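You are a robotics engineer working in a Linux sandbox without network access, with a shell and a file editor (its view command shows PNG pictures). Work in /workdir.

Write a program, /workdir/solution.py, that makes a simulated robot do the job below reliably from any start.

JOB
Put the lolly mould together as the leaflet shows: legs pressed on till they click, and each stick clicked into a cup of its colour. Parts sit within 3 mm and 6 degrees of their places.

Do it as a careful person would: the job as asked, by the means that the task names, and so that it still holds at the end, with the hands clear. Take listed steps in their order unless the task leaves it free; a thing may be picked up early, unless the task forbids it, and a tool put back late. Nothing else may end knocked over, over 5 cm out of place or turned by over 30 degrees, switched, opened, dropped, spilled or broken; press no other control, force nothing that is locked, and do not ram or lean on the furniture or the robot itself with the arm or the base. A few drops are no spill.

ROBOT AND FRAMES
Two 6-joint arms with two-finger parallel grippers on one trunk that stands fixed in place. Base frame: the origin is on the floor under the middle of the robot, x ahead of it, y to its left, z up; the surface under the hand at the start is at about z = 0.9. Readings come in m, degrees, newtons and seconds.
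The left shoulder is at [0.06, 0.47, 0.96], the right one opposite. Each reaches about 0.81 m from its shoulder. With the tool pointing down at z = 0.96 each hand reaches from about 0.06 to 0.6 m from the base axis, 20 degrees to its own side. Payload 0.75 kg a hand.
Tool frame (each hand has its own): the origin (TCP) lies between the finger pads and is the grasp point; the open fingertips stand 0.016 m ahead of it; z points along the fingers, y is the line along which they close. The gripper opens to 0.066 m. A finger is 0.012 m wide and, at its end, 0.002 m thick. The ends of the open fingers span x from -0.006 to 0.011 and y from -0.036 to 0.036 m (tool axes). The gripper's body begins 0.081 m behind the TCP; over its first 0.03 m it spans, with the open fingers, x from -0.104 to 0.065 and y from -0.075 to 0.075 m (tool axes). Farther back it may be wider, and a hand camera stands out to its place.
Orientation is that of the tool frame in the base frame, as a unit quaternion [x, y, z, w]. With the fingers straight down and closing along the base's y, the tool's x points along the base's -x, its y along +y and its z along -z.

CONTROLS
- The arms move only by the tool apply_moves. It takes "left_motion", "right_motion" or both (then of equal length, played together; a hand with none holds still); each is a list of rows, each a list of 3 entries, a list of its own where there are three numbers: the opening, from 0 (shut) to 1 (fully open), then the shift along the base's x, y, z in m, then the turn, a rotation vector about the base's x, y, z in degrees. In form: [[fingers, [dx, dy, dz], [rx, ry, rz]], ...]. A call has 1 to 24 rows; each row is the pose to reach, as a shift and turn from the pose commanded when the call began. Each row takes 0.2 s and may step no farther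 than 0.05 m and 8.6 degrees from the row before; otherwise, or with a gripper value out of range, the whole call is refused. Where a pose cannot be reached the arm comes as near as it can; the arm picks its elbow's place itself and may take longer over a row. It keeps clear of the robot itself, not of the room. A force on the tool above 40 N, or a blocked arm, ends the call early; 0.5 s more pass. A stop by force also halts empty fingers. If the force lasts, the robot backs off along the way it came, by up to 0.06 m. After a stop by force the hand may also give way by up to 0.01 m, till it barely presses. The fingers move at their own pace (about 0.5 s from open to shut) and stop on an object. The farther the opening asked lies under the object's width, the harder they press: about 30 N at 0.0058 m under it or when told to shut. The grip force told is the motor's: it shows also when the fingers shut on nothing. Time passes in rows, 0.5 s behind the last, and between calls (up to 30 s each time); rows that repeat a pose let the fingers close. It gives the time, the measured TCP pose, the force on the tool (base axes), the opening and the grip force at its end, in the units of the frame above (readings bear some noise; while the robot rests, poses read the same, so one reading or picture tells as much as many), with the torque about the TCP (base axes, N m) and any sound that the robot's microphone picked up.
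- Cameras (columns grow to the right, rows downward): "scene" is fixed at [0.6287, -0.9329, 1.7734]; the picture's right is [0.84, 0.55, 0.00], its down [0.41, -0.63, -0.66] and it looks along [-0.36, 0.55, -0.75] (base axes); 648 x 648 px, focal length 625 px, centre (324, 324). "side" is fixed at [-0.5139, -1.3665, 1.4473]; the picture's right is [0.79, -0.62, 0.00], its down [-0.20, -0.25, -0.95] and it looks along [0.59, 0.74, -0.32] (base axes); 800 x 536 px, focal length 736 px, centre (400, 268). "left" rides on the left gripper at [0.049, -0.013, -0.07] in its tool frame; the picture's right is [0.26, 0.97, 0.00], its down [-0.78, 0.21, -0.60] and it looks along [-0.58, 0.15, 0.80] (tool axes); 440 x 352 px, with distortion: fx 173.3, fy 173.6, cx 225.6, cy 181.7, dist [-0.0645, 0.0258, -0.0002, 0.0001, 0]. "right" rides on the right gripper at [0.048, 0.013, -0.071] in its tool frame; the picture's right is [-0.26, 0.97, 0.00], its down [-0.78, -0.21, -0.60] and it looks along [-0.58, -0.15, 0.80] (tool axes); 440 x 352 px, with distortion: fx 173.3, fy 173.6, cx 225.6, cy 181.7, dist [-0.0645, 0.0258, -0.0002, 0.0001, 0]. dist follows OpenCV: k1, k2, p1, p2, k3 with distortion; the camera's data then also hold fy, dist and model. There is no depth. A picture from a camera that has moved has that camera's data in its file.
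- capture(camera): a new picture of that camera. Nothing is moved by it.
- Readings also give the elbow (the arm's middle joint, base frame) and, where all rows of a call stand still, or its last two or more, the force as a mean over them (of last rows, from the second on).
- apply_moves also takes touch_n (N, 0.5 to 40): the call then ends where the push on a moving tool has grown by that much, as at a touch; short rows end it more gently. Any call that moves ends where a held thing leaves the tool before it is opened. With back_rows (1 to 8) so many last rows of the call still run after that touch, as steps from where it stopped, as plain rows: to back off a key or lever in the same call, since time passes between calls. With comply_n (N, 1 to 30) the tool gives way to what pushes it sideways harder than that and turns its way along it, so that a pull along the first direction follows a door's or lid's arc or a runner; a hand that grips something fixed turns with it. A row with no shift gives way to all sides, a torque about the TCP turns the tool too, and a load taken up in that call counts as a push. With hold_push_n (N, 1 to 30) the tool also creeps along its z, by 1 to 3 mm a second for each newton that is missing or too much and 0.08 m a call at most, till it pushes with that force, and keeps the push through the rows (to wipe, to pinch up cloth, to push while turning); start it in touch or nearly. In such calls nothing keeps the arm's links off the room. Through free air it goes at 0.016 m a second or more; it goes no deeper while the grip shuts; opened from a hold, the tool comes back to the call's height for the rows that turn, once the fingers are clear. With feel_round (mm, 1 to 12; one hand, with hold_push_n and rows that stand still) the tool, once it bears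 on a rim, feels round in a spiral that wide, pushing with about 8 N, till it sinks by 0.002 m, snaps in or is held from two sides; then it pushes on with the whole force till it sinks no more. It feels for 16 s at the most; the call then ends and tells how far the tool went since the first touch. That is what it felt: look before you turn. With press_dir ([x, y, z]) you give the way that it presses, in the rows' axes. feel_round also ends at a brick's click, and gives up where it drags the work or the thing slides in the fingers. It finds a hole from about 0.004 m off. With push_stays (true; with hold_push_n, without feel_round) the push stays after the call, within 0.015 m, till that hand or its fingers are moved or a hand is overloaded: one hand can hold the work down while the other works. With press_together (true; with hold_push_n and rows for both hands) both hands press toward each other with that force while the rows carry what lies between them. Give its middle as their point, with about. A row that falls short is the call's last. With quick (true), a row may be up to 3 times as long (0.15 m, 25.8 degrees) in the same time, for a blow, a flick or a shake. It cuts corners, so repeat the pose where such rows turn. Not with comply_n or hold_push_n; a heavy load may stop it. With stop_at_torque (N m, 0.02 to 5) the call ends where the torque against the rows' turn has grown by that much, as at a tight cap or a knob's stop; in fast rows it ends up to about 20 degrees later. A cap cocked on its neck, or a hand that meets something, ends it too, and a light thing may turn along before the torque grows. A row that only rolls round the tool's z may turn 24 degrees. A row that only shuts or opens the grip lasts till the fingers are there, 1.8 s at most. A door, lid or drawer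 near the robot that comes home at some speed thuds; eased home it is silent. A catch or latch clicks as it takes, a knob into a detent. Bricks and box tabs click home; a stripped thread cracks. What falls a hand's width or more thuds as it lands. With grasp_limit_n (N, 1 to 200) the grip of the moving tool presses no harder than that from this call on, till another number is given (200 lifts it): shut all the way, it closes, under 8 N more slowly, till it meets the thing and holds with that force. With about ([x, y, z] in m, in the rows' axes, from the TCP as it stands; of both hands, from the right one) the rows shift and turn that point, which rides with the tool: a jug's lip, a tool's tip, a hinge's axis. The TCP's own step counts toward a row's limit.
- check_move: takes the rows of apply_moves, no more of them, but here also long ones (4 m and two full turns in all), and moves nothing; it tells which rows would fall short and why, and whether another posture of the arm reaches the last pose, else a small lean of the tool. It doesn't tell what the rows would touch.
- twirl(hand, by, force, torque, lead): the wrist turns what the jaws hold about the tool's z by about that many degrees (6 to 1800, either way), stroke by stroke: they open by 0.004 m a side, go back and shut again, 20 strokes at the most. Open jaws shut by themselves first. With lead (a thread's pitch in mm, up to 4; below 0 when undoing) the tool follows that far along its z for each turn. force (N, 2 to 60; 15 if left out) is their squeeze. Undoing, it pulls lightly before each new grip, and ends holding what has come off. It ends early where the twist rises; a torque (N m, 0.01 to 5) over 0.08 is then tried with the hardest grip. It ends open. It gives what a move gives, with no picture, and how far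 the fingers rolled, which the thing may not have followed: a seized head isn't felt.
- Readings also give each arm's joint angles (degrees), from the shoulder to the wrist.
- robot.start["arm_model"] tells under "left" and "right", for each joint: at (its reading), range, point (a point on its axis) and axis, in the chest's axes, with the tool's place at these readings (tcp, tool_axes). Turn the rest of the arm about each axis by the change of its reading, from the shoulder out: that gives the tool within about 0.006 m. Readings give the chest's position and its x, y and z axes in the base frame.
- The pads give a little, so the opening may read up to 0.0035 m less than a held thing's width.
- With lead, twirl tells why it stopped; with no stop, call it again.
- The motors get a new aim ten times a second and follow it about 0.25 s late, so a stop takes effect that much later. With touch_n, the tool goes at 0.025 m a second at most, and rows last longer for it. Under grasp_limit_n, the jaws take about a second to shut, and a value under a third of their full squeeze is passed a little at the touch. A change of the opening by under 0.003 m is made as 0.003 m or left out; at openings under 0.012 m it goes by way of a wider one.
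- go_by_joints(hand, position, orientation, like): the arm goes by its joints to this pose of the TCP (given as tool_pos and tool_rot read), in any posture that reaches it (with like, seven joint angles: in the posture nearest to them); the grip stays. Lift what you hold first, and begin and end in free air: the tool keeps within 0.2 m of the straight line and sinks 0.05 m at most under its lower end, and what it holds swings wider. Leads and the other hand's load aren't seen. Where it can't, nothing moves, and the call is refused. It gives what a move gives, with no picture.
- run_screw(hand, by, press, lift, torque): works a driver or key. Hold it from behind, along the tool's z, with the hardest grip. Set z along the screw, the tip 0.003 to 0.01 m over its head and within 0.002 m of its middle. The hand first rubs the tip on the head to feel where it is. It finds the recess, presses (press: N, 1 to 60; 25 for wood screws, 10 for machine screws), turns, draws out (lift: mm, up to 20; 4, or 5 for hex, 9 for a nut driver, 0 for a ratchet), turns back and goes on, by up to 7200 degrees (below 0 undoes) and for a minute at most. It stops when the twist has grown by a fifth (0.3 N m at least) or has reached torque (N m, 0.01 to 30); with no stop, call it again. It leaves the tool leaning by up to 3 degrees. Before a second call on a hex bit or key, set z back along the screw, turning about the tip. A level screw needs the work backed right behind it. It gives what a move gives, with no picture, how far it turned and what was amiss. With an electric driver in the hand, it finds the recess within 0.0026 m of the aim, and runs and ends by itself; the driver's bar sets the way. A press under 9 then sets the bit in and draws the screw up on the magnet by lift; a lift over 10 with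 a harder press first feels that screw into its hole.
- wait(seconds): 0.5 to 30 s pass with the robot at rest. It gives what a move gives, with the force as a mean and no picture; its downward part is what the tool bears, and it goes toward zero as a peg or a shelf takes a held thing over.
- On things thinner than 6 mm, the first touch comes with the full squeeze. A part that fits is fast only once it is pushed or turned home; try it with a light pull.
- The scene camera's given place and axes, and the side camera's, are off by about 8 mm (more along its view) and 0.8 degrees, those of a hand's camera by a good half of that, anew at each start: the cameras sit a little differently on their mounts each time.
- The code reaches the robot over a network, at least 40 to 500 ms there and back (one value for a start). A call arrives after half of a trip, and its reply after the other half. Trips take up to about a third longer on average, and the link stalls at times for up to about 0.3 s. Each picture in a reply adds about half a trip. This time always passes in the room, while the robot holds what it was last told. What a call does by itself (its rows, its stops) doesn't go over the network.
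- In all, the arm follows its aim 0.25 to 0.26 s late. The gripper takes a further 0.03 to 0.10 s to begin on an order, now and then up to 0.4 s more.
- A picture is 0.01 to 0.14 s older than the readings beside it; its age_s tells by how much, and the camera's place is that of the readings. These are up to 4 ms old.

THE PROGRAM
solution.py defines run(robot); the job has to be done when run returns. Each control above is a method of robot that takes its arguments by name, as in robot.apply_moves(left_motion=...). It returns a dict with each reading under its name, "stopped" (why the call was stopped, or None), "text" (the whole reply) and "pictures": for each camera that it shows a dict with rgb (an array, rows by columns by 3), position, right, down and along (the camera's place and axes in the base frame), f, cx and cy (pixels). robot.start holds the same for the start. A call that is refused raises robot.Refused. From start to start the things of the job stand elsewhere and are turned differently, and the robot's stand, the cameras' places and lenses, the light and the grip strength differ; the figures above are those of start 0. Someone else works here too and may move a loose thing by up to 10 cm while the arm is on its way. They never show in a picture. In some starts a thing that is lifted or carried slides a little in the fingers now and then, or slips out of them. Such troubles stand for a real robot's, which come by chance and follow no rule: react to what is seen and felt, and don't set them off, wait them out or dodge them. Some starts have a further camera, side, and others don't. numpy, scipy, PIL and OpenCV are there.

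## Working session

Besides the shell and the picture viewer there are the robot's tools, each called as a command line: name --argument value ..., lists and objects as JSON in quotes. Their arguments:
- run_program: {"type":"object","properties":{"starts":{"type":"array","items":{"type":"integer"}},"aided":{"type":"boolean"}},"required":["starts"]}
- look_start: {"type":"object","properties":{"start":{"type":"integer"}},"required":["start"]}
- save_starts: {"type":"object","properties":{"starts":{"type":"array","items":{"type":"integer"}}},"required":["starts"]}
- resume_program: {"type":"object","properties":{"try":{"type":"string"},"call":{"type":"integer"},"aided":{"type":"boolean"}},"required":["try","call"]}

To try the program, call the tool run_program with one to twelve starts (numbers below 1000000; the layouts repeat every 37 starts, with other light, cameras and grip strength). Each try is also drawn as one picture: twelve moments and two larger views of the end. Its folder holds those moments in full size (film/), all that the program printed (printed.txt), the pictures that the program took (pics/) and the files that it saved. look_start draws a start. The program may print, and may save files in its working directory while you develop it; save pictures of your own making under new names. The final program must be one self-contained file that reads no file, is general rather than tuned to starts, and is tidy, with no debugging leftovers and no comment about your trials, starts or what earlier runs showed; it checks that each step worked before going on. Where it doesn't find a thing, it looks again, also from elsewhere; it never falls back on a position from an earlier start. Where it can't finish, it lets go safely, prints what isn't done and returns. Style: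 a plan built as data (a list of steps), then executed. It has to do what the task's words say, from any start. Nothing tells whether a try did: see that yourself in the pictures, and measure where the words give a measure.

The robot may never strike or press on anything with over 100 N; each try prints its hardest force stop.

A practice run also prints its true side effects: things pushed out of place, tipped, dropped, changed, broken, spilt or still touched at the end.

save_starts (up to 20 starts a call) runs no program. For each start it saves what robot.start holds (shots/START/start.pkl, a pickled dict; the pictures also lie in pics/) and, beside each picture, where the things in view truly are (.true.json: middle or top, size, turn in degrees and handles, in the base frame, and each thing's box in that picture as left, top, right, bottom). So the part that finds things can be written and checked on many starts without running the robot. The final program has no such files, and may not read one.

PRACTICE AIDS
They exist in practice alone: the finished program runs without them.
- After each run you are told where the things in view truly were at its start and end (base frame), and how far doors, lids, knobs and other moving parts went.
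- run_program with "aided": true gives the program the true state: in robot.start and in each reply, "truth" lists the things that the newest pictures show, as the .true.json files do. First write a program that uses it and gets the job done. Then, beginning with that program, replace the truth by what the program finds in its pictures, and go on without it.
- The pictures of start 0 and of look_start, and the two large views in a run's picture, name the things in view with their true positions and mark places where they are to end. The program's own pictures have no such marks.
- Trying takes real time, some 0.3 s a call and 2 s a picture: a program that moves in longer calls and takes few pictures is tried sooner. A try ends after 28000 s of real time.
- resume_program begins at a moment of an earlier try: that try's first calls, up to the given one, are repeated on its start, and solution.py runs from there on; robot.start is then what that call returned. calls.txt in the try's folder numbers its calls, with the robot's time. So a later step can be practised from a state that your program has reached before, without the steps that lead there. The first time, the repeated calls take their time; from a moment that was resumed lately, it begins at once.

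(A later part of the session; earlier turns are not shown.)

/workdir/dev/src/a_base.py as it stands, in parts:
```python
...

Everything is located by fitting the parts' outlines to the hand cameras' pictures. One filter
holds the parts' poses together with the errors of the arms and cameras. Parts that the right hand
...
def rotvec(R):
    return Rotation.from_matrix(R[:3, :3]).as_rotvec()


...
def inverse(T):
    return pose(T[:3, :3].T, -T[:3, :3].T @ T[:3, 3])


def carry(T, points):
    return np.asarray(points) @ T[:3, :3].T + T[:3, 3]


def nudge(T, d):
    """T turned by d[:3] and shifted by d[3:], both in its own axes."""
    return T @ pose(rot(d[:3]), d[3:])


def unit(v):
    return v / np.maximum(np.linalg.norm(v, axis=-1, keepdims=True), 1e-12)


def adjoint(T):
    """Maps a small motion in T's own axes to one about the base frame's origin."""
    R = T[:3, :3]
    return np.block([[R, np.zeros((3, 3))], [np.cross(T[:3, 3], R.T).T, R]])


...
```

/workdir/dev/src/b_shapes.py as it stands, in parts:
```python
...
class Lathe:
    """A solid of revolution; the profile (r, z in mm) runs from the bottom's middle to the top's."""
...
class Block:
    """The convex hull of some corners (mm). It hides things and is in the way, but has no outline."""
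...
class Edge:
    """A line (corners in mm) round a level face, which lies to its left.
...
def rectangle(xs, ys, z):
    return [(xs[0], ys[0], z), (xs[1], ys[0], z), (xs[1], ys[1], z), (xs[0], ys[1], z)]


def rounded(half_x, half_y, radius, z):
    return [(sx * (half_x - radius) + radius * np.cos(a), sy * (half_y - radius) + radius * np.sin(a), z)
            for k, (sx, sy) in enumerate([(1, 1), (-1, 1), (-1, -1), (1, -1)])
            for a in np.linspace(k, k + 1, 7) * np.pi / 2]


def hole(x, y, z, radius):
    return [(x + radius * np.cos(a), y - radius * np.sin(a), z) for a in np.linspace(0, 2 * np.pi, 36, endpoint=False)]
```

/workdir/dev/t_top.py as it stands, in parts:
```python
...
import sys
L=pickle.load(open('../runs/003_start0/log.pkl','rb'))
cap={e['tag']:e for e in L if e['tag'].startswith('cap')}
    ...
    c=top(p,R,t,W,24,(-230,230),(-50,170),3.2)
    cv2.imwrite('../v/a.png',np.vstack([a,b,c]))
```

View /workdir/v/a.png

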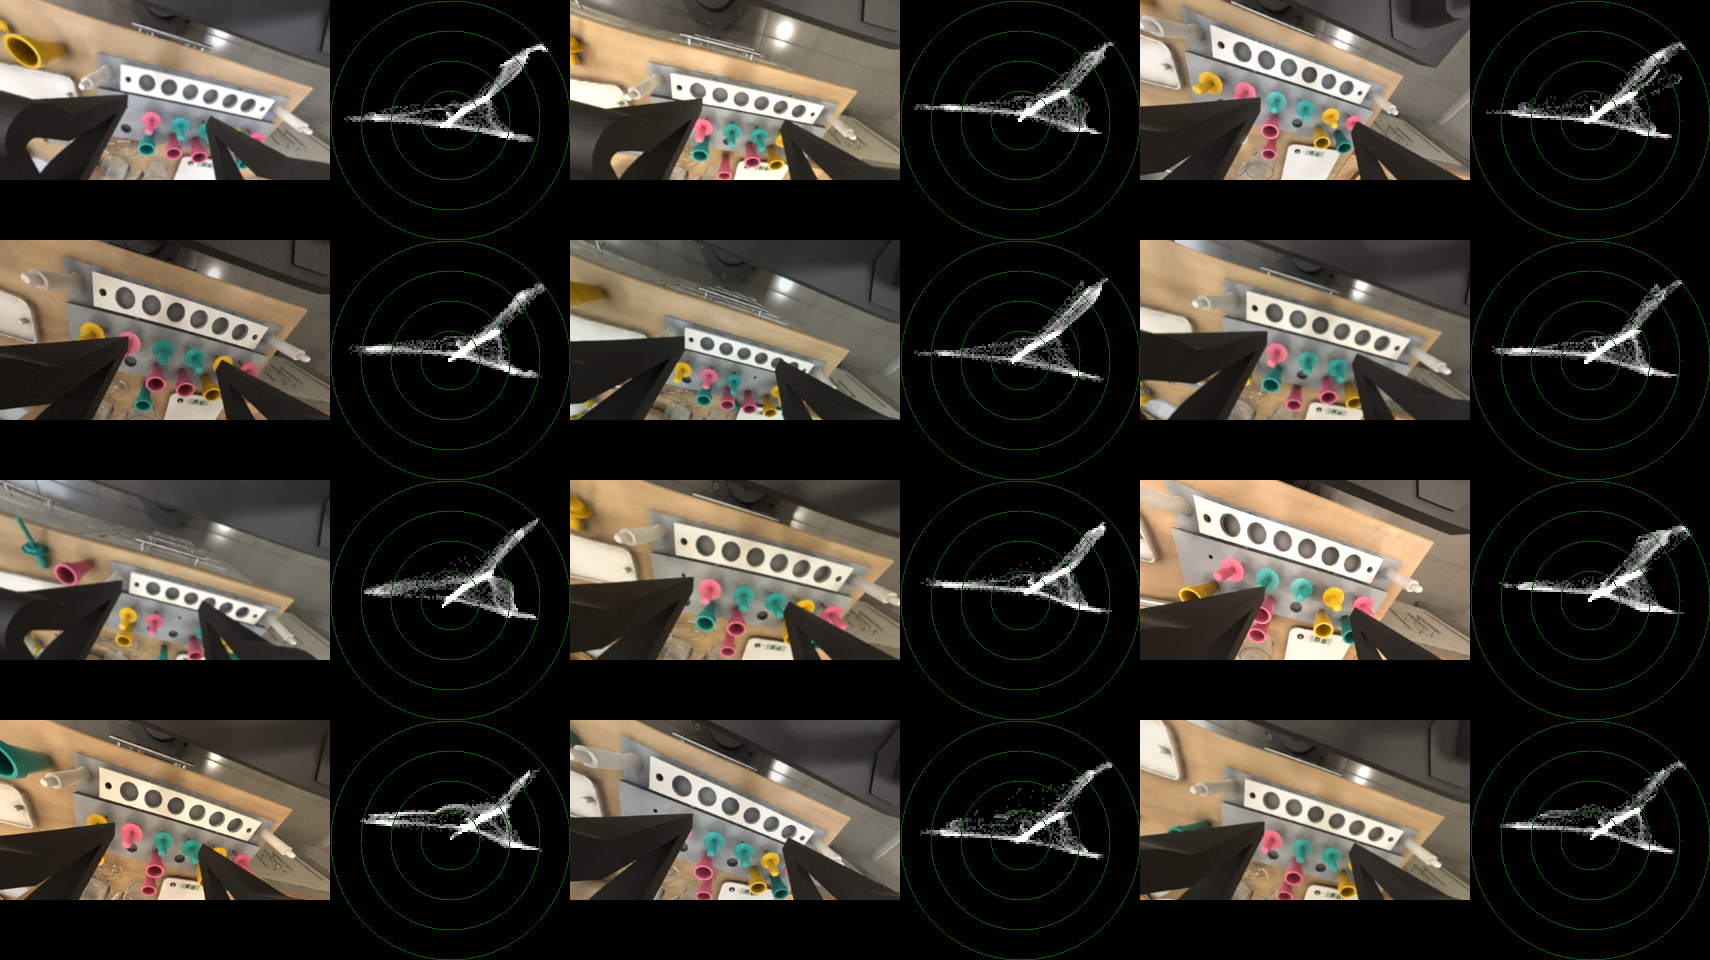

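```bash
cd /workdir/dev && cat > src/c_models.py <<'EOF'

# ---------------------------------------------------------------- the things (mm)
# Round parts have their origin at the middle of their lower end, the long ones at the middle of
# their underside with x along them. The kit's origin lies under the bar's bed, y away from the robot.

COLOURS = ("pink", "yellow", "teal")
CUP_HOLES = (-110, -66, -22, 22, 66, 110)
PEGS = (-146, 146)
KIT_SLOTS = (-150, -90, -30, 30, 90, 150)
KIT_STICK_ROW, KIT_CUP_ROW, KIT_TOP = 61, 121, 24
KIT_LEGS = ((-191, -3), (191, -3))

PROFILES = {
    "cup": [(0, 0), (9, 0), (10.5, 1.5), (15, 62), (18, 62), (18, 78), (0, 78)],
    "stick": [(0, 0), (2, 0), (3, 1.5), (3, 50), (12, 50), (14, 52), (14, 55), (19.5, 55), (19.5, 58),
              (7, 58), (7, 92), (4.5, 95), (0, 95)],
    "leg": [(0, 0), (12, 0), (12, 3), (8.5, 10), (8.5, 82), (4, 82), (4, 96.5), (2.8, 98), (0, 98)],
}


def part_shapes(kind, colour=None):
    if kind != "bar":
        return [Lathe(PROFILES[kind], look=colour or "any")]
    return ([box((-161, 161), (-24, 24), (0, 10)), Edge(rectangle((-161, 161), (-24, 24), 10), "bright")]
            + [Edge(hole(x, 0, 10, 16), "bright") for x in CUP_HOLES]
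            + [Edge(hole(x, 0, 10, 5.3), "bright") for x in PEGS])


def stand_shapes():
    return ([box((-162, 162), (-40, 40), (0, 3)),
             Edge(rounded(165, 42.5, 10, 9), "white", "far"), Edge(rounded(165, 42.5, 10, 0.5), "white", "near")]
            + [Lathe([(0, 3), (4.5, 3), (4.5, 16), (3.5, 17), (0, 17)], (x, 0), "any") for x in PEGS])


def kit_shapes():
    return ([box((-206, 206), (31, 151), (0, KIT_TOP)), box((-206, 206), (-32, 31), (0, 6)),
             Edge([(206, 31, 24), (206, 151, 24), (-206, 151, 24), (-206, 31, 24)], "grey", "far", False),
             Edge([(-206, 31, 6), (-206, -32, 6), (206, -32, 6), (206, 31, 6)], "grey", "far", False),
             Edge(rectangle((-206, 206), (-32, 151), 0), "grey", "near"),
             Edge(rectangle((-206, 206), (31, 151), 24), "bright", "near")]
            + [Edge(hole(x, KIT_CUP_ROW, KIT_TOP, 12.5), "bright") for x in KIT_SLOTS]
            + [Edge(hole(x, KIT_STICK_ROW, KIT_TOP, 3.7), "bright") for x in KIT_SLOTS])


class Lines:
    """Straight pieces of outline (start, end, outward direction), as on the fingers."""
    look = "dark"

    def __init__(self, pieces):
        self.pieces = np.array(pieces, float) * MM

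    def outline(self, eye, step):
        rows = []
        for start, end, out in self.pieces:
            count = max(3, int(np.linalg.norm(end - start) / step))
            s = (np.arange(count) + 0.5) / count
            rows.append(np.hstack([start + np.outer(s, end - start), np.tile(np.r_[unit(end - start), out], (count, 1))]))
        return np.vstack(rows)

    hides, distance = Edge.hides, Edge.distance


# One finger, its y counted from the face that grips.
FINGER = dict(tip=(9, 0, 16), toe=(0, 0, 15), tip_back=(9, 1, 16), knee=(21, 4, -39), knee_back=(21, 22.5, -37),
              heel=(-27, 7, -52))


def finger_shapes(gap):
    shapes = []
    for side in (-1, 1):
        def placed(points):
            return [(x, side * (y + gap / MM / 2), z) for x, y, z in points]
        tip, toe, tip_back, knee, knee_back, heel = FINGER.values()
        shapes += [Block(placed([tip, toe, tip_back, (0, 2, 15), knee, knee_back, heel, (-27, 24, -52)])),
                   Block(placed([(x, y, z) for x, z in ((21, -38), (27, -44), (27, -54), (20, -81), (-27, -81), (-27, -52))
                                 for y in (4, 25)])),
                   Lines([placed([tip_back, knee_back]) + [(1, side, 1)], placed([tip, toe]) + [(0, -side, 1)],
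                          placed([toe, heel]) + [(-1, -side, 0)]])]
    return shapes

EOF
cat > src/d_view.py <<'EOF'

# ---------------------------------------------------------------- pictures

# How an edge looks: weights of red, green and blue for a value that falls from inside to outside.
LOOKS = {"bright": (0.33, 0.33, 0.33), "dark": (-0.33, -0.33, -0.33), "white": (-0.35, 0.15, 1.0), "grey": (-1.0, 0.0, 1.0)}


def ramp(value, low, high):
    return np.clip((value - low) / (high - low), 0, 1)


class View:
    """One picture with its lens."""

    def __init__(self, picture):
        self.image = cv2.GaussianBlur(np.asarray(picture["rgb"], np.float32), (0, 0), 0.7)
        self.size = np.array(self.image.shape[1::-1])
        self.focal = np.array([picture["f"], picture.get("fy", picture["f"])])
        self.centre = np.array([picture["cx"], picture["cy"]])
        self.distortion = np.array(picture.get("dist", np.zeros(5)), float)
        hue, saturation, value = cv2.split(cv2.cvtColor(self.image / 255, cv2.COLOR_RGB2HSV))

        def near(middle, half):
            return ramp(np.abs((hue - middle + 180) % 360 - 180), half + 6, half - 6) * ramp(value, 0.10, 0.18)
        self.shares = {"pink": near(340, 26) * ramp(saturation, 0.18, 0.34),
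                       "yellow": near(46, 15) * ramp(saturation, 0.52, 0.68),
                       "teal": near(170, 35) * ramp(saturation, 0.18, 0.36)}
        self.fields = {}

    def project(self, points):
        """Pixels of points given in the camera's axes."""
        xy = points[..., :2] / np.maximum(points[..., 2:], 1e-4)
        r2 = np.minimum((xy ** 2).sum(-1, keepdims=True), 5.0)
        k1, k2, p1, p2, k3 = self.distortion
        x, y = xy[..., :1], xy[..., 1:]
        skew = np.concatenate([2 * p1 * x * y + p2 * (r2 + 2 * x * x), p1 * (r2 + 2 * y * y) + 2 * p2 * x * y], -1)
        return (xy * (1 + r2 * (k1 + r2 * (k2 + r2 * k3))) + skew) * self.focal + self.centre

    def rays(self, pixels):
        """Lines of sight of pixels, in the camera's axes."""
        rays = np.concatenate([(pixels - self.centre) / self.focal, np.ones(pixels.shape[:-1] + (1,))], -1)
        for _ in range(12):
            rays[..., :2] += (pixels - self.project(rays)) / self.focal
        return rays

    def contains(self, pixels, margin=3):
        return ((pixels > margin) & (pixels < self.size - 1 - margin)).all(-1)

    @staticmethod
    def read(image, pixels):
        pixels = pixels.astype(np.float32)
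        return cv2.remap(image, pixels[..., 0], pixels[..., 1], cv2.INTER_LINEAR, borderMode=cv2.BORDER_REPLICATE)

    def field(self, look):
        """Where edges of this look face, evened out in strength and blurred, for coarse searches."""
        if look not in self.fields:
            if look in self.shares:
                value = cv2.GaussianBlur(self.shares[look], (0, 0), 0.8) * 100
            elif look == "dark":
                value = -45 * np.log(self.image.mean(2).clip(25, 130))
            else:
                value = self.image @ np.float32(LOOKS.get(look, LOOKS["bright"]))
            fall = -np.dstack(np.gradient(value)[::-1])
            strength = np.linalg.norm(fall, axis=2, keepdims=True)
            fall = fall * strength / (strength ** 2 + 25)
            self.fields[look] = cv2.GaussianBlur(fall.astype(np.float32), (0, 0), 1.2)
        return self.fields[look]

    def agreement(self, pixels, normals, looks):
        """How well each row of pixels lies on edges that face the normals' way."""
        total = np.zeros(len(pixels))
        index = np.rint(pixels).astype(int).clip(0, self.size - 1)
        inside = self.contains(pixels, 1)
        for look in set(looks):
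            chosen = looks == look
            facing = (self.field(look)[index[:, chosen, 1], index[:, chosen, 0]] * normals[..., chosen, :]).sum(-1)
            total += ((np.abs(facing) * 0.6 if look == "any" else facing) * inside[:, chosen]).sum(1)
        return total / len(looks)

    def find_edges(self, pixels, normals, looks, reach):
        """For each point: the offset of the best edge along its normal, how clear that edge is,
        and whether the point lies amid its own colour, where no edge can be expected."""
        offsets = np.arange(-reach - 2.5, reach + 2.6, 0.5)
        lines = pixels[:, None] + offsets[:, None] * normals[:, None]
        beside = (normals[:, ::-1] * [1, -1])[:, None]
        profile = sum(self.read(self.image, lines + k * beside) for k in (-1, 0, 1)) / 3
        fall = profile[:, 2:-6] - profile[:, 6:-2]
        strength = np.linalg.norm(fall, axis=2) * 0.58
        gate = np.ones_like(strength)
        amid = np.zeros(len(pixels), bool)
        for look in set(looks):
            chosen = looks == look
            if look in LOOKS:
                strength[chosen] = fall[chosen] @ np.float32(LOOKS[look])
            if look == "dark":
                gate[chosen] = ramp(profile[chosen, :-8].mean(2), 110, 70)
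            elif look in self.shares:
                share = self.read(self.shares[look], lines[chosen])
                gate[chosen] = share[:, :-8] * (1 - share[:, 8:])
                amid[chosen] = share[:, len(offsets) // 2 - 3:len(offsets) // 2 + 5].min(1) > 0.5
        before, here, after = strength[:, :-2], strength[:, 1:-1], strength[:, 2:]
        clear = np.where((here >= before) & (here > after), gate[:, 1:-1] * ramp(here, 3, 8) * here / (np.abs(here) + 10), 0)
        best = (clear * np.exp(-0.5 * (offsets[5:-5] / reach) ** 2)).argmax(1)
        before, here, after, clear = (a[np.arange(len(best)), best] for a in (before, here, after, clear))
        fine = 0.25 * (after - before) / np.maximum(2 * here - before - after, 1e-6)
        return offsets[5:-5][best] + fine.clip(-0.25, 0.25), clear, amid

EOF
cat > src/e_filter.py <<'EOF'

# ---------------------------------------------------------------- the filter

def spread(turn, shift):
    """Six standard deviations, from degrees and mm (one number or three each)."""
    return np.r_[np.broadcast_to(turn, 3) * DEG, np.broadcast_to(shift, 3) * MM]


class Estimate:
    """All unknown errors as one Gaussian."""

    def __init__(self):
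        self.mean = np.zeros(0)
        self.cov = np.zeros((0, 0))

    def add(self, count):
        self.mean = np.r_[self.mean, np.zeros(count)]
        self.cov = np.pad(self.cov, (0, count))
        return slice(len(self.mean) - count, len(self.mean))

    def reset(self, block, cov):
        self.mean[block] = 0
        self.cov[block, :] = self.cov[:, block] = 0
        self.cov[block, block] = cov

    def saved(self):
        return self.mean.copy(), self.cov.copy()

    def restore(self, saved):
        self.mean, self.cov = saved[0].copy(), saved[1].copy()


class Body:
    """A rigid thing whose pose is estimated relative to a parent (None: the base frame)."""

    def __init__(self, estimate, kind, shapes=(), colour=None):
        self.estimate, self.kind, self.shapes, self.colour = estimate, kind, list(shapes), colour
        self.block = estimate.add(6)
        self.parent, self.anchor, self.known = None, np.eye(4), False

    def __str__(self):
        return f"{self.colour} {self.kind}" if self.colour else self.kind

    def put(self, parent, local, sigma, pivot=None):
        """Sets the pose anew; sigma is given in the parent's axes, with the turns about pivot."""
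        self.parent, self.anchor, self.known = parent, local, True
        to_own = adjoint(inverse(local) @ pose(t=local[:3, 3] if pivot is None else pivot))
        self.estimate.reset(self.block, to_own @ np.diag(sigma ** 2) @ to_own.T)

    def loosen(self, sigma):
        """Allows for an unknown motion, given in its own axes."""
        self.estimate.cov[self.block, self.block] += np.diag(sigma ** 2)

    @property
    def local(self):
        return nudge(self.anchor, self.estimate.mean[self.block])

    @property
    def pose(self):
        return self.local if self.parent is None else self.parent.pose @ self.local

    def jacobian(self):
        """How the body moves with the filter's unknowns."""
        J = np.zeros((6, len(self.estimate.mean))) if self.parent is None else self.parent.jacobian()
        J[:, self.block] += adjoint(self.pose)
        return J


class Outline:
    """The visible edge points of a body in a view, as predicted now."""

    def __init__(self, view, camera, body, others, spacing=3.0):
        camera_pose, body_pose = camera.pose, body.pose
        eye = carry(inverse(body_pose), camera_pose[:3, 3])
        step = max(np.linalg.norm(eye), 0.09) * spacing / view.focal[0]
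        found = [(shape.outline(eye, step), shape.look) for shape in body.shapes]
        rows = np.vstack([rows for rows, _ in found])
        looks = np.concatenate([[look] * len(rows) for rows, look in found if len(rows)] or [[]])
        to_camera = inverse(camera_pose) @ body_pose
        seen = carry(to_camera, rows[:, :3])
        keep = (seen[:, 2] > 0.015) & view.contains(view.project(seen))
        rows, looks = rows[keep], looks[keep]
        hidden = np.zeros(len(rows), bool)
        for other in [body] + [o for o in others if o is not body] if len(rows) else []:
            to_other = inverse(other.pose) @ body_pose
            other_eye, points = carry(to_other, eye), carry(to_other, rows[:, :3])
            for shape in other.shapes:
                if not (other is body and body.kind == "tool"):
                    hidden |= shape.hides(other_eye, points, -0.3 * MM if other is body else HALO.get(other.kind, 0.8) * MM)
        rows, self.looks = rows[~hidden], looks[~hidden]
        self.count = len(rows)
        self.points = carry(body_pose, rows[:, :3])
        seen = carry(to_camera, rows[:, :3])
        self.pixels = view.project(seen)
        # Pixels per metre that a point moves along the base frame's axes.
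        self.rates = np.stack([view.project(seen + axis * 1e-5) - self.pixels for axis in camera_pose[:3, :3]], -1) / 1e-5
        along = np.einsum("nij,nj->ni", self.rates, rows[:, 3:6] @ body_pose[:3, :3].T)
        across = np.cross(rows[:, 3:6], rows[:, :3] - eye)
        across *= np.sign((across * rows[:, 6:]).sum(1))[:, None]
        normals = unit(along[:, ::-1] * [1, -1])
        outward = np.einsum("nij,nj->ni", self.rates, across @ body_pose[:3, :3].T)
        self.normals = normals * np.sign((normals * outward).sum(1))[:, None]

    def gains(self):
        """Pixels that each point moves along its normal, for a small motion of the body."""
        g = np.einsum("ni,nij->nj", self.normals, self.rates)
        return np.hstack([np.cross(self.points, g), g])


# Edges are not looked for this close (mm) to something in front of them.
HALO = {"tool": 1.5, "kit": -0.3, "stand": -0.3, "bar": 0.0}


class Fit:
    """What came of laying a body's outline on a picture."""

    def __init__(self, count=0, hits=0, misses=0, surprise=0.0):
        self.count, self.hits, self.surprise = count, hits, surprise
        self.score = hits / max(hits + misses, 1)
        self.good = hits >= 10 and self.score > 0.5

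    def __str__(self):
        return f"{self.hits}/{self.count} score {self.score:.2f} surprise {self.surprise:.1f}"


def coarse_motion(view, camera, outline, cov):
    """Searches the likely motions of an outline on a grid; gives the one that suits the picture best."""
    some = slice(None, None, max(1, outline.count // 120))
    points, rates = outline.points[some], outline.rates[some]
    moves = np.concatenate([np.cross(points[:, None], rates), rates], -1).reshape(-1, 6)
    values, vectors = np.linalg.eigh(cov)
    root = vectors * np.sqrt(values.clip(0))
    _, sizes, modes = np.linalg.svd(moves @ root / np.sqrt(len(points)), full_matrices=False)
    if sizes[0] < 1.2:
        return np.zeros(6)
    cell = 2.0
    while np.prod(2 * np.floor(3 * sizes[:4] / cell) + 1) > 30000:
        cell *= 1.15
    axes = [np.arange(-np.floor(3 * s / cell), np.floor(3 * s / cell) + 1) * cell / max(s, 1e-9) for s in sizes[:4]]
    grid = np.stack(np.meshgrid(*axes), -1).reshape(-1, 4)
    grid = grid[(grid ** 2).sum(1) < 11]
    motions = grid @ modes[:4] @ root.T
    moved = points + np.cross(motions[:, None, :3], points) + motions[:, None, 3:]
    pixels = view.project(carry(inverse(camera.pose), moved))
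    scores = view.agreement(pixels, outline.normals[some], outline.looks[some])
    return motions[(scores - 0.006 * (grid ** 2).sum(1)).argmax()]


def fit(view, camera, body, others):
    """Lays the body's outline on the picture; where it suits, the estimate takes it in."""
    estimate = body.estimate
    outline = Outline(view, camera, body, others)
    if outline.count < 12:
        return Fit(outline.count)
    before = estimate.mean.copy()
    link = body.jacobian() - camera.jacobian()
    reach = estimate.cov @ link.T
    cov = link @ reach
    estimate.mean = before + reach @ np.linalg.pinv(cov, 1e-10) @ coarse_motion(view, camera, outline, cov)
    for search, tolerance in ((4, 2.5), (3, 1.5), (2.5, 1.0), (2, 0.7), (2, 0.7)):
        outline = Outline(view, camera, body, others)
        if outline.count < 10:
            estimate.mean = before
            return Fit(outline.count)
        offsets, clear, amid = view.find_edges(outline.pixels, outline.normals, outline.looks, search)
        # The last column lets all edges lie a little outward or inward, as blur and glare make them.
        gains = np.hstack([outline.gains(), np.ones((outline.count, 1))])
        link = body.jacobian() - camera.jacobian()
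        reach = estimate.cov @ link.T
        cov = link @ reach
        moved = link @ (estimate.mean - before)
        left = offsets
        for _ in range(4):
            weights = clear / (1 + (left / tolerance) ** 2) ** 2
            weights = weights / 0.4 ** 2 / np.sqrt(max(1, weights.sum() / 12))
            info = gains.T @ (gains * weights[:, None]) + np.diag([0] * 6 + [1 / 0.3 ** 2])
            pull = gains.T @ (weights * offsets)
            info6 = info[:6, :6] - np.outer(info[:6, 6], info[:6, 6]) / info[6, 6]
            force = np.linalg.solve(np.eye(6) + info6 @ cov, pull[:6] - info[:6, 6] * pull[6] / info[6, 6] + info6 @ moved)
            step = cov @ force - moved
            left = offsets - gains @ np.r_[step, (pull[6] - info[6, :6] @ step) / info[6, 6]]
        estimate.mean = before + reach @ force
    hits = (clear > 0.25) & (np.abs(left) < 1.0)
    result = Fit(outline.count, int(hits.sum()), int((~hits & ~amid).sum()), float(np.sqrt(max(force @ cov @ force, 0))))
    if result.good:
        estimate.cov = estimate.cov - reach @ np.linalg.solve(np.eye(6) + info6 @ cov, info6) @ reach.T
        estimate.cov = (estimate.cov + estimate.cov.T) / 2
    else:
        estimate.mean = before
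    return result

EOF
cat > lib.py <<'EOF'
import glob,pickle,json,os,time
_here=os.path.dirname(os.path.abspath(__file__))
for _f in sorted(glob.glob(_here+'/src/*.py')): exec(compile(open(_f).read(),_f,'exec'))
np.set_printoptions(precision=3, suppress=True, linewidth=200)
def campose(p):
    R=np.array([p['right'],p['down'],p['along']],float).T
    u,_,v=np.linalg.svd(R); return pose(u@v,p['position'])
def toolpose(st,h): return pose(Rotation.from_quat(st[h+'_tool_rot']).as_matrix(),st[h+'_tool_pos'])
def draw(view,camera,bodies,others=None,s=2,rgb=None):
    im=cv2.resize(np.ascontiguousarray((view.image if rgb is None else rgb)[...,::-1]).astype(np.uint8),None,fx=s,fy=s,interpolation=cv2.INTER_CUBIC)
    for b in bodies:
        o=Outline(view,camera,b,others or bodies)
        if o.count==0: continue
        off,cl,amid=view.find_edges(o.pixels,o.normals,o.looks,2)
        for p,f,c,a in zip(o.pixels,off,cl,amid):
            col=(0,200,0) if c>.25 and abs(f)<1 else (255,0,0) if a else (0,0,255)
            cv2.circle(im,tuple(np.rint(((p+.5)*s-.5)*8).astype(int)),6,col,-1,cv2.LINE_AA,3)
    return im
def tile(ims,cols):
    ims=list(ims)+[ims[0]*0]*(-len(ims)%cols)
    return np.vstack([np.hstack(ims[i:i+cols]) for i in range(0,len(ims),cols)])
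EOF
cat > t_fing.py <<'EOF'
from lib import *
res=[];ims=[]
for s in range(37):
    d=pickle.load(open(f'../shots/{s}/start.pkl','rb'))
    for h in HANDS:
        E=Estimate(); tool=Body(E,'tool',finger_shapes(d[h+'_finger_gap'])); tool.put(None,toolpose(d,h),spread(0,0))
        cam=Body(E,'camera'); p=d['pictures'][h]; cam.put(tool,inverse(tool.pose)@campose(p),spread(0.5,5))
        v=View(p); t=time.time(); f=fit(v,cam,tool,[]); 
        res.append(np.r_[(cam.local[:3,3])*1e3,np.degrees(E.mean[cam.block][:3]),f.score,f.surprise,time.time()-t])
        if s<6 : ims.append(draw(v,cam,[tool],s=1.2))
res=np.array(res); print(res[:16].round(2)); print('mean',res[0::2].mean(0),res[1::2].mean(0),'sd',res[0::2].std(0),res[1::2].std(0),'min score',np.sort(res[:,6])[:10])
cv2.imwrite('../v/a.png',tile(ims,3))
EOF
python3 t_fing.py
```

```text
[[ 47.69 -11.57 -75.19  -0.25  -0.33  -0.42   0.81   1.57   1.72]
 [ 47.4   10.78 -66.91  -0.43   0.38   0.14   0.82   1.66   0.45]
 [ 46.11  -7.47 -61.58  -0.63  -0.4   -0.71   0.76   3.07   0.68]
 [ 44.4   14.7  -64.42  -0.63   0.53   0.81   0.76   2.87   0.48]
 [ 51.18 -13.56 -75.33  -0.47  -0.28  -0.63   0.8    1.97   0.81]
 [ 50.76  14.95 -63.73  -0.26   0.07   0.35   0.83   2.09   0.42]
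 [ 44.04 -14.69 -62.76  -0.71  -0.62  -0.42   0.79   2.77   0.41]
 [ 52.91  10.85 -69.61  -0.45   0.41   0.24   0.85   1.68   0.49]
 [ 52.37 -13.61 -78.13  -0.35  -0.06  -0.75   0.82   2.33   0.55]
 [ 46.68  14.91 -66.98  -0.57   0.63  -0.02   0.87   2.07   1.37]
 [ 48.17  -8.97 -68.51  -0.41  -0.52  -0.49   0.79   1.88   0.69]
 [ 51.59  18.6  -73.62  -0.68   0.15   0.7    0.83   2.48   0.53]
 [ 43.42 -12.02 -64.9   -0.54  -0.67  -0.7    0.74   2.76   0.55]
 [ 50.16  10.06 -69.85  -0.72   0.41   0.17   0.86   1.92   1.21]
 [ 48.7  -12.19 -70.16  -0.41  -0.39  -0.23   0.77   1.25   0.4 ]
 [ 49.5   14.04 -74.19  -0.8    0.56   0.2    0.8    2.06   0.41]]
mean [ 48.542 -12.213 -68.397  -0.428  -0.296  -0.413   0.796   2.171   0.623] [ 48.594  12.916 -68.852  -0.488   0.35    0.415   0.821   2.155   0.594] sd [3.751 2.929 4.981 0.214 0.306 0.279 0.027 0.583 0.295] [2.845 2.955 4.296 0.227 0.28  0.277 0.031 0.49  0.291] min score [0.743 0.744 0.756 0.756 0.759 0.76  0.763 0.765 0.765 0.773]
```

View /workdir/v/a.png

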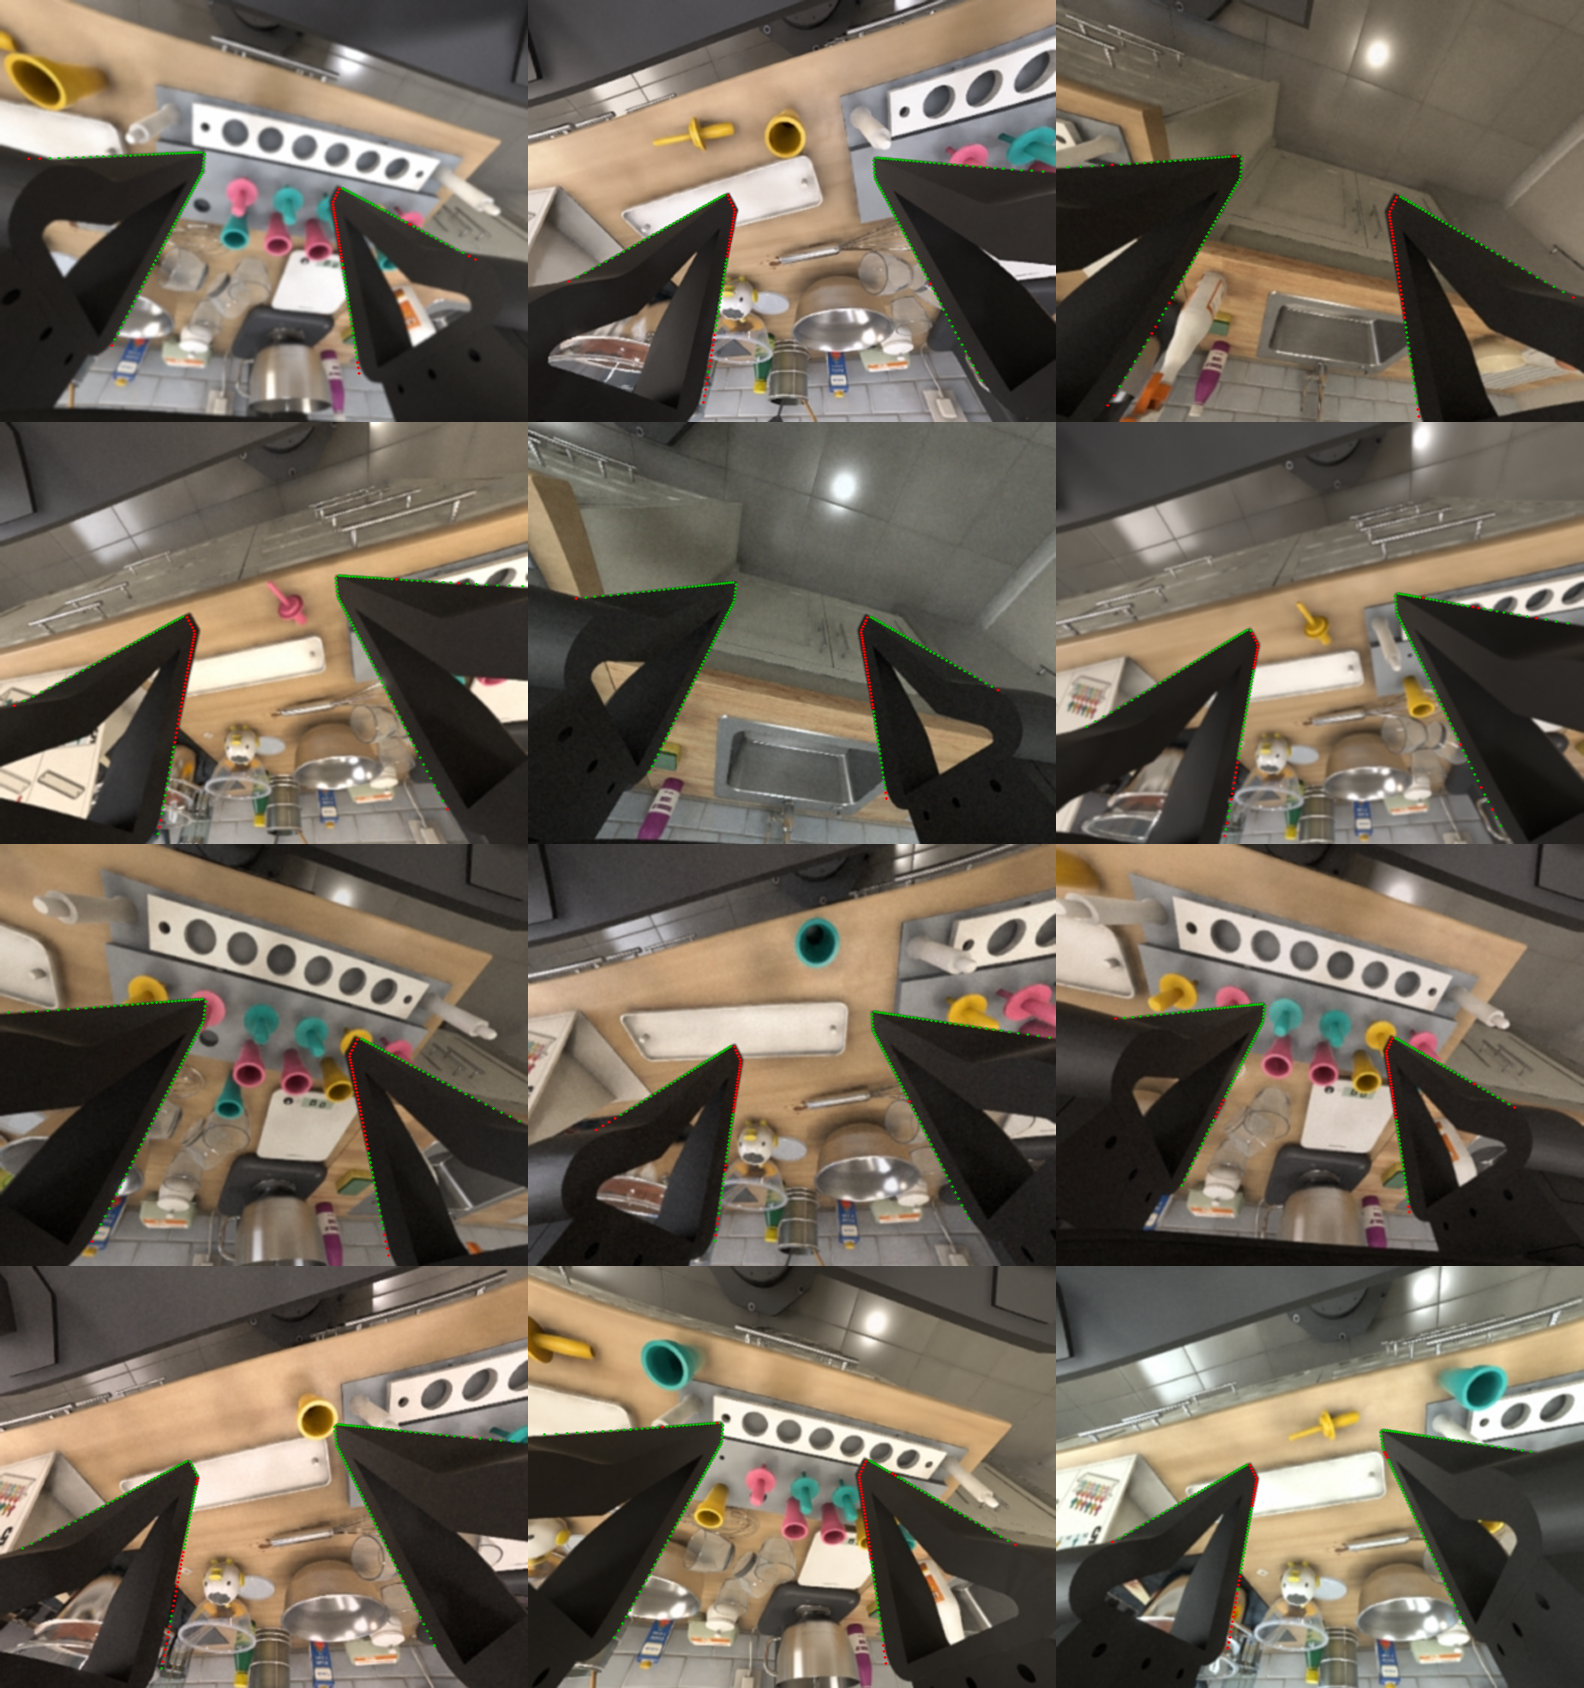

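```bash
cd /workdir/dev && cat > t_fing2.py <<'EOF'
from lib import *
from scipy.optimize import least_squares
from scipy.sparse import lil_matrix
L=pickle.load(open('../runs/003_start0/log.pkl','rb'))
items=[]
for s in range(37):
    d=pickle.load(open(f'../shots/{s}/start.pkl','rb'))
    for h in HANDS: items.append((2*s+(h=='right'),h,d,d['pictures'][h]))
for e in L:
    if e['tag'] in('cap right half','cap right shut','cap left shut','cap right b','cap right c','cap left e'):
        h=e['tag'].split()[1]; items+= [(int(h=='right'),h,e['state'],e['pictures'][h])]*3
NOM={'left':np.array([48,-12.7,-72])*MM,'right':np.array([48,12.7,-72])*MM}
data=[];cams={}
G=np.array([FINGER[k] for k in('tip_back','knee_back','tip','toe','heel')],float)
for k,h,st,p in items:
    gap=st[h+'_finger_gap']
    E=Estimate(); tool=Body(E,'tool',finger_shapes(gap)); tool.put(None,np.eye(4),spread(0,0))
    cam=Body(E,'camera'); loc=inverse(toolpose(st,h))@campose(p); v=View(p)
    if k in cams: cam.put(tool,cams[k][1],spread(0,0))
    else:
        cam.put(tool,loc,spread(0.5,5)); fit(v,cam,tool,[]); cams[k]=(loc,cam.local)
    for side in(-1,1):
        pl=lambda P:(P[0],side*(P[1]+gap/MM/2),P[2])
        for li,(a,b,out) in enumerate([(0,1,(1,side,1)),(2,3,(0,-side,1)),(3,4,(-1,-side,0))]):
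            if gap<0.01 and li>0: continue
            A,B=G[a],G[b]; A,B=(A+(B-A)*(.2 if li==1 else .05),A+(B-A)*(.8 if li==1 else .85))
            tool.shapes=[Lines([[pl(A),pl(B),out]])]
            o=Outline(v,cam,tool,[],spacing=5)
            if not o.count: continue
            off,cl,_=v.find_edges(o.pixels,o.normals,o.looks,3)
            ok=cl>.45
            if ok.any(): data.append((k,side,gap,a,b,unit(v.rays((o.pixels+off[:,None]*o.normals)[ok])),np.sign(1)))
K=np.concatenate([[d[0]]*len(d[5]) for d in data]);S=np.concatenate([[d[1]]*len(d[5]) for d in data]);GP=np.concatenate([[d[2]]*len(d[5]) for d in data])
IA=np.concatenate([[d[3]]*len(d[5]) for d in data]);IB=np.concatenate([[d[4]]*len(d[5]) for d in data]);RAY=np.vstack([d[5] for d in data])
R0=np.array([cams[k][0][:3,:3] for k in range(74)]); T0=np.array([cams[k][0][:3,3] for k in range(74)])
def res(x):
    g=x[:15].reshape(5,3); c=x[15:].reshape(74,6)
    R=R0@Rotation.from_rotvec(c[:,:3]*DEG).as_matrix(); t=T0/MM+c[:,3:]
    def P(i): q=g[i].copy(); q[:,1]=S*(q[:,1]+GP/MM/2); return q
    n=unit(np.cross(P(IA)-t[K],P(IB)-t[K]))
    r=(n*np.einsum('nij,nj->ni',R[K],RAY)).sum(1)*173/0.4/2
    return np.r_[r,(c/[.4,.4,.4,4,4,4]).ravel(),(g-G).ravel()/5,(g[0,2]-g[2,2])*5,(g[0,0]-g[2,0])*5]
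x0=np.r_[G.ravel(),np.concatenate([np.r_[rotvec(inverse(cams[k][0])@cams[k][1])/DEG,(cams[k][1]-cams[k][0])[:3,3]/MM] for k in range(74)])]
x=x0
for it in range(8):
    r=res(x); n=len(K); w=np.ones(len(r)); w[:n]=1/(1+(r[:n]/0.6)**2)
    J=np.stack([(res(x+1e-4*e)-r)/1e-4 for e in np.eye(len(x))],1) if it<4 else J
    x=x-np.linalg.solve(J.T@(J*w[:,None]),J.T@(w*r))
print(x[:15].reshape(5,3).round(2)); c=x[15:].reshape(74,6); print('mean',c[0::2].mean(0),c[1::2].mean(0),'sd',c.std(0)); r=res(x)[:len(K)]*.8
for a in(0,2,3): print(a,np.median(np.abs(r[IA==a])))
print(c[:2], np.sqrt(np.diag(np.linalg.inv(J.T@(J*w[:,None]))))[:21])
EOF
python3 t_fing2.py
```

```text
[[  9.01   0.44  15.5 ]
 [ 19.79  22.68 -37.17]
 [  9.01   0.07  15.49]
 [ -0.91  -0.18  14.89]
 [-24.67   6.16 -52.9 ]]
mean [ 0.02   0.114 -0.027  0.158  0.422 -0.709] [-0.019 -0.014  0.153 -0.162  0.442  0.747] sd [0.175 0.176 0.29  3.494 2.84  5.029]
0 0.08516003195114785
2 0.07579398384361649
3 0.07400180981023821
[[ 0.25   0.04  -0.062 -2.427  0.814 -8.315]
 [ 0.116 -0.165 -0.184 -1.038 -1.671  3.044]] [0.481 0.308 0.696 1.033 1.929 4.529 0.519 0.171 0.668 0.488 0.098 0.561 1.714 0.455 4.703 0.124 0.14  0.06  0.475 0.232 0.496]
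```

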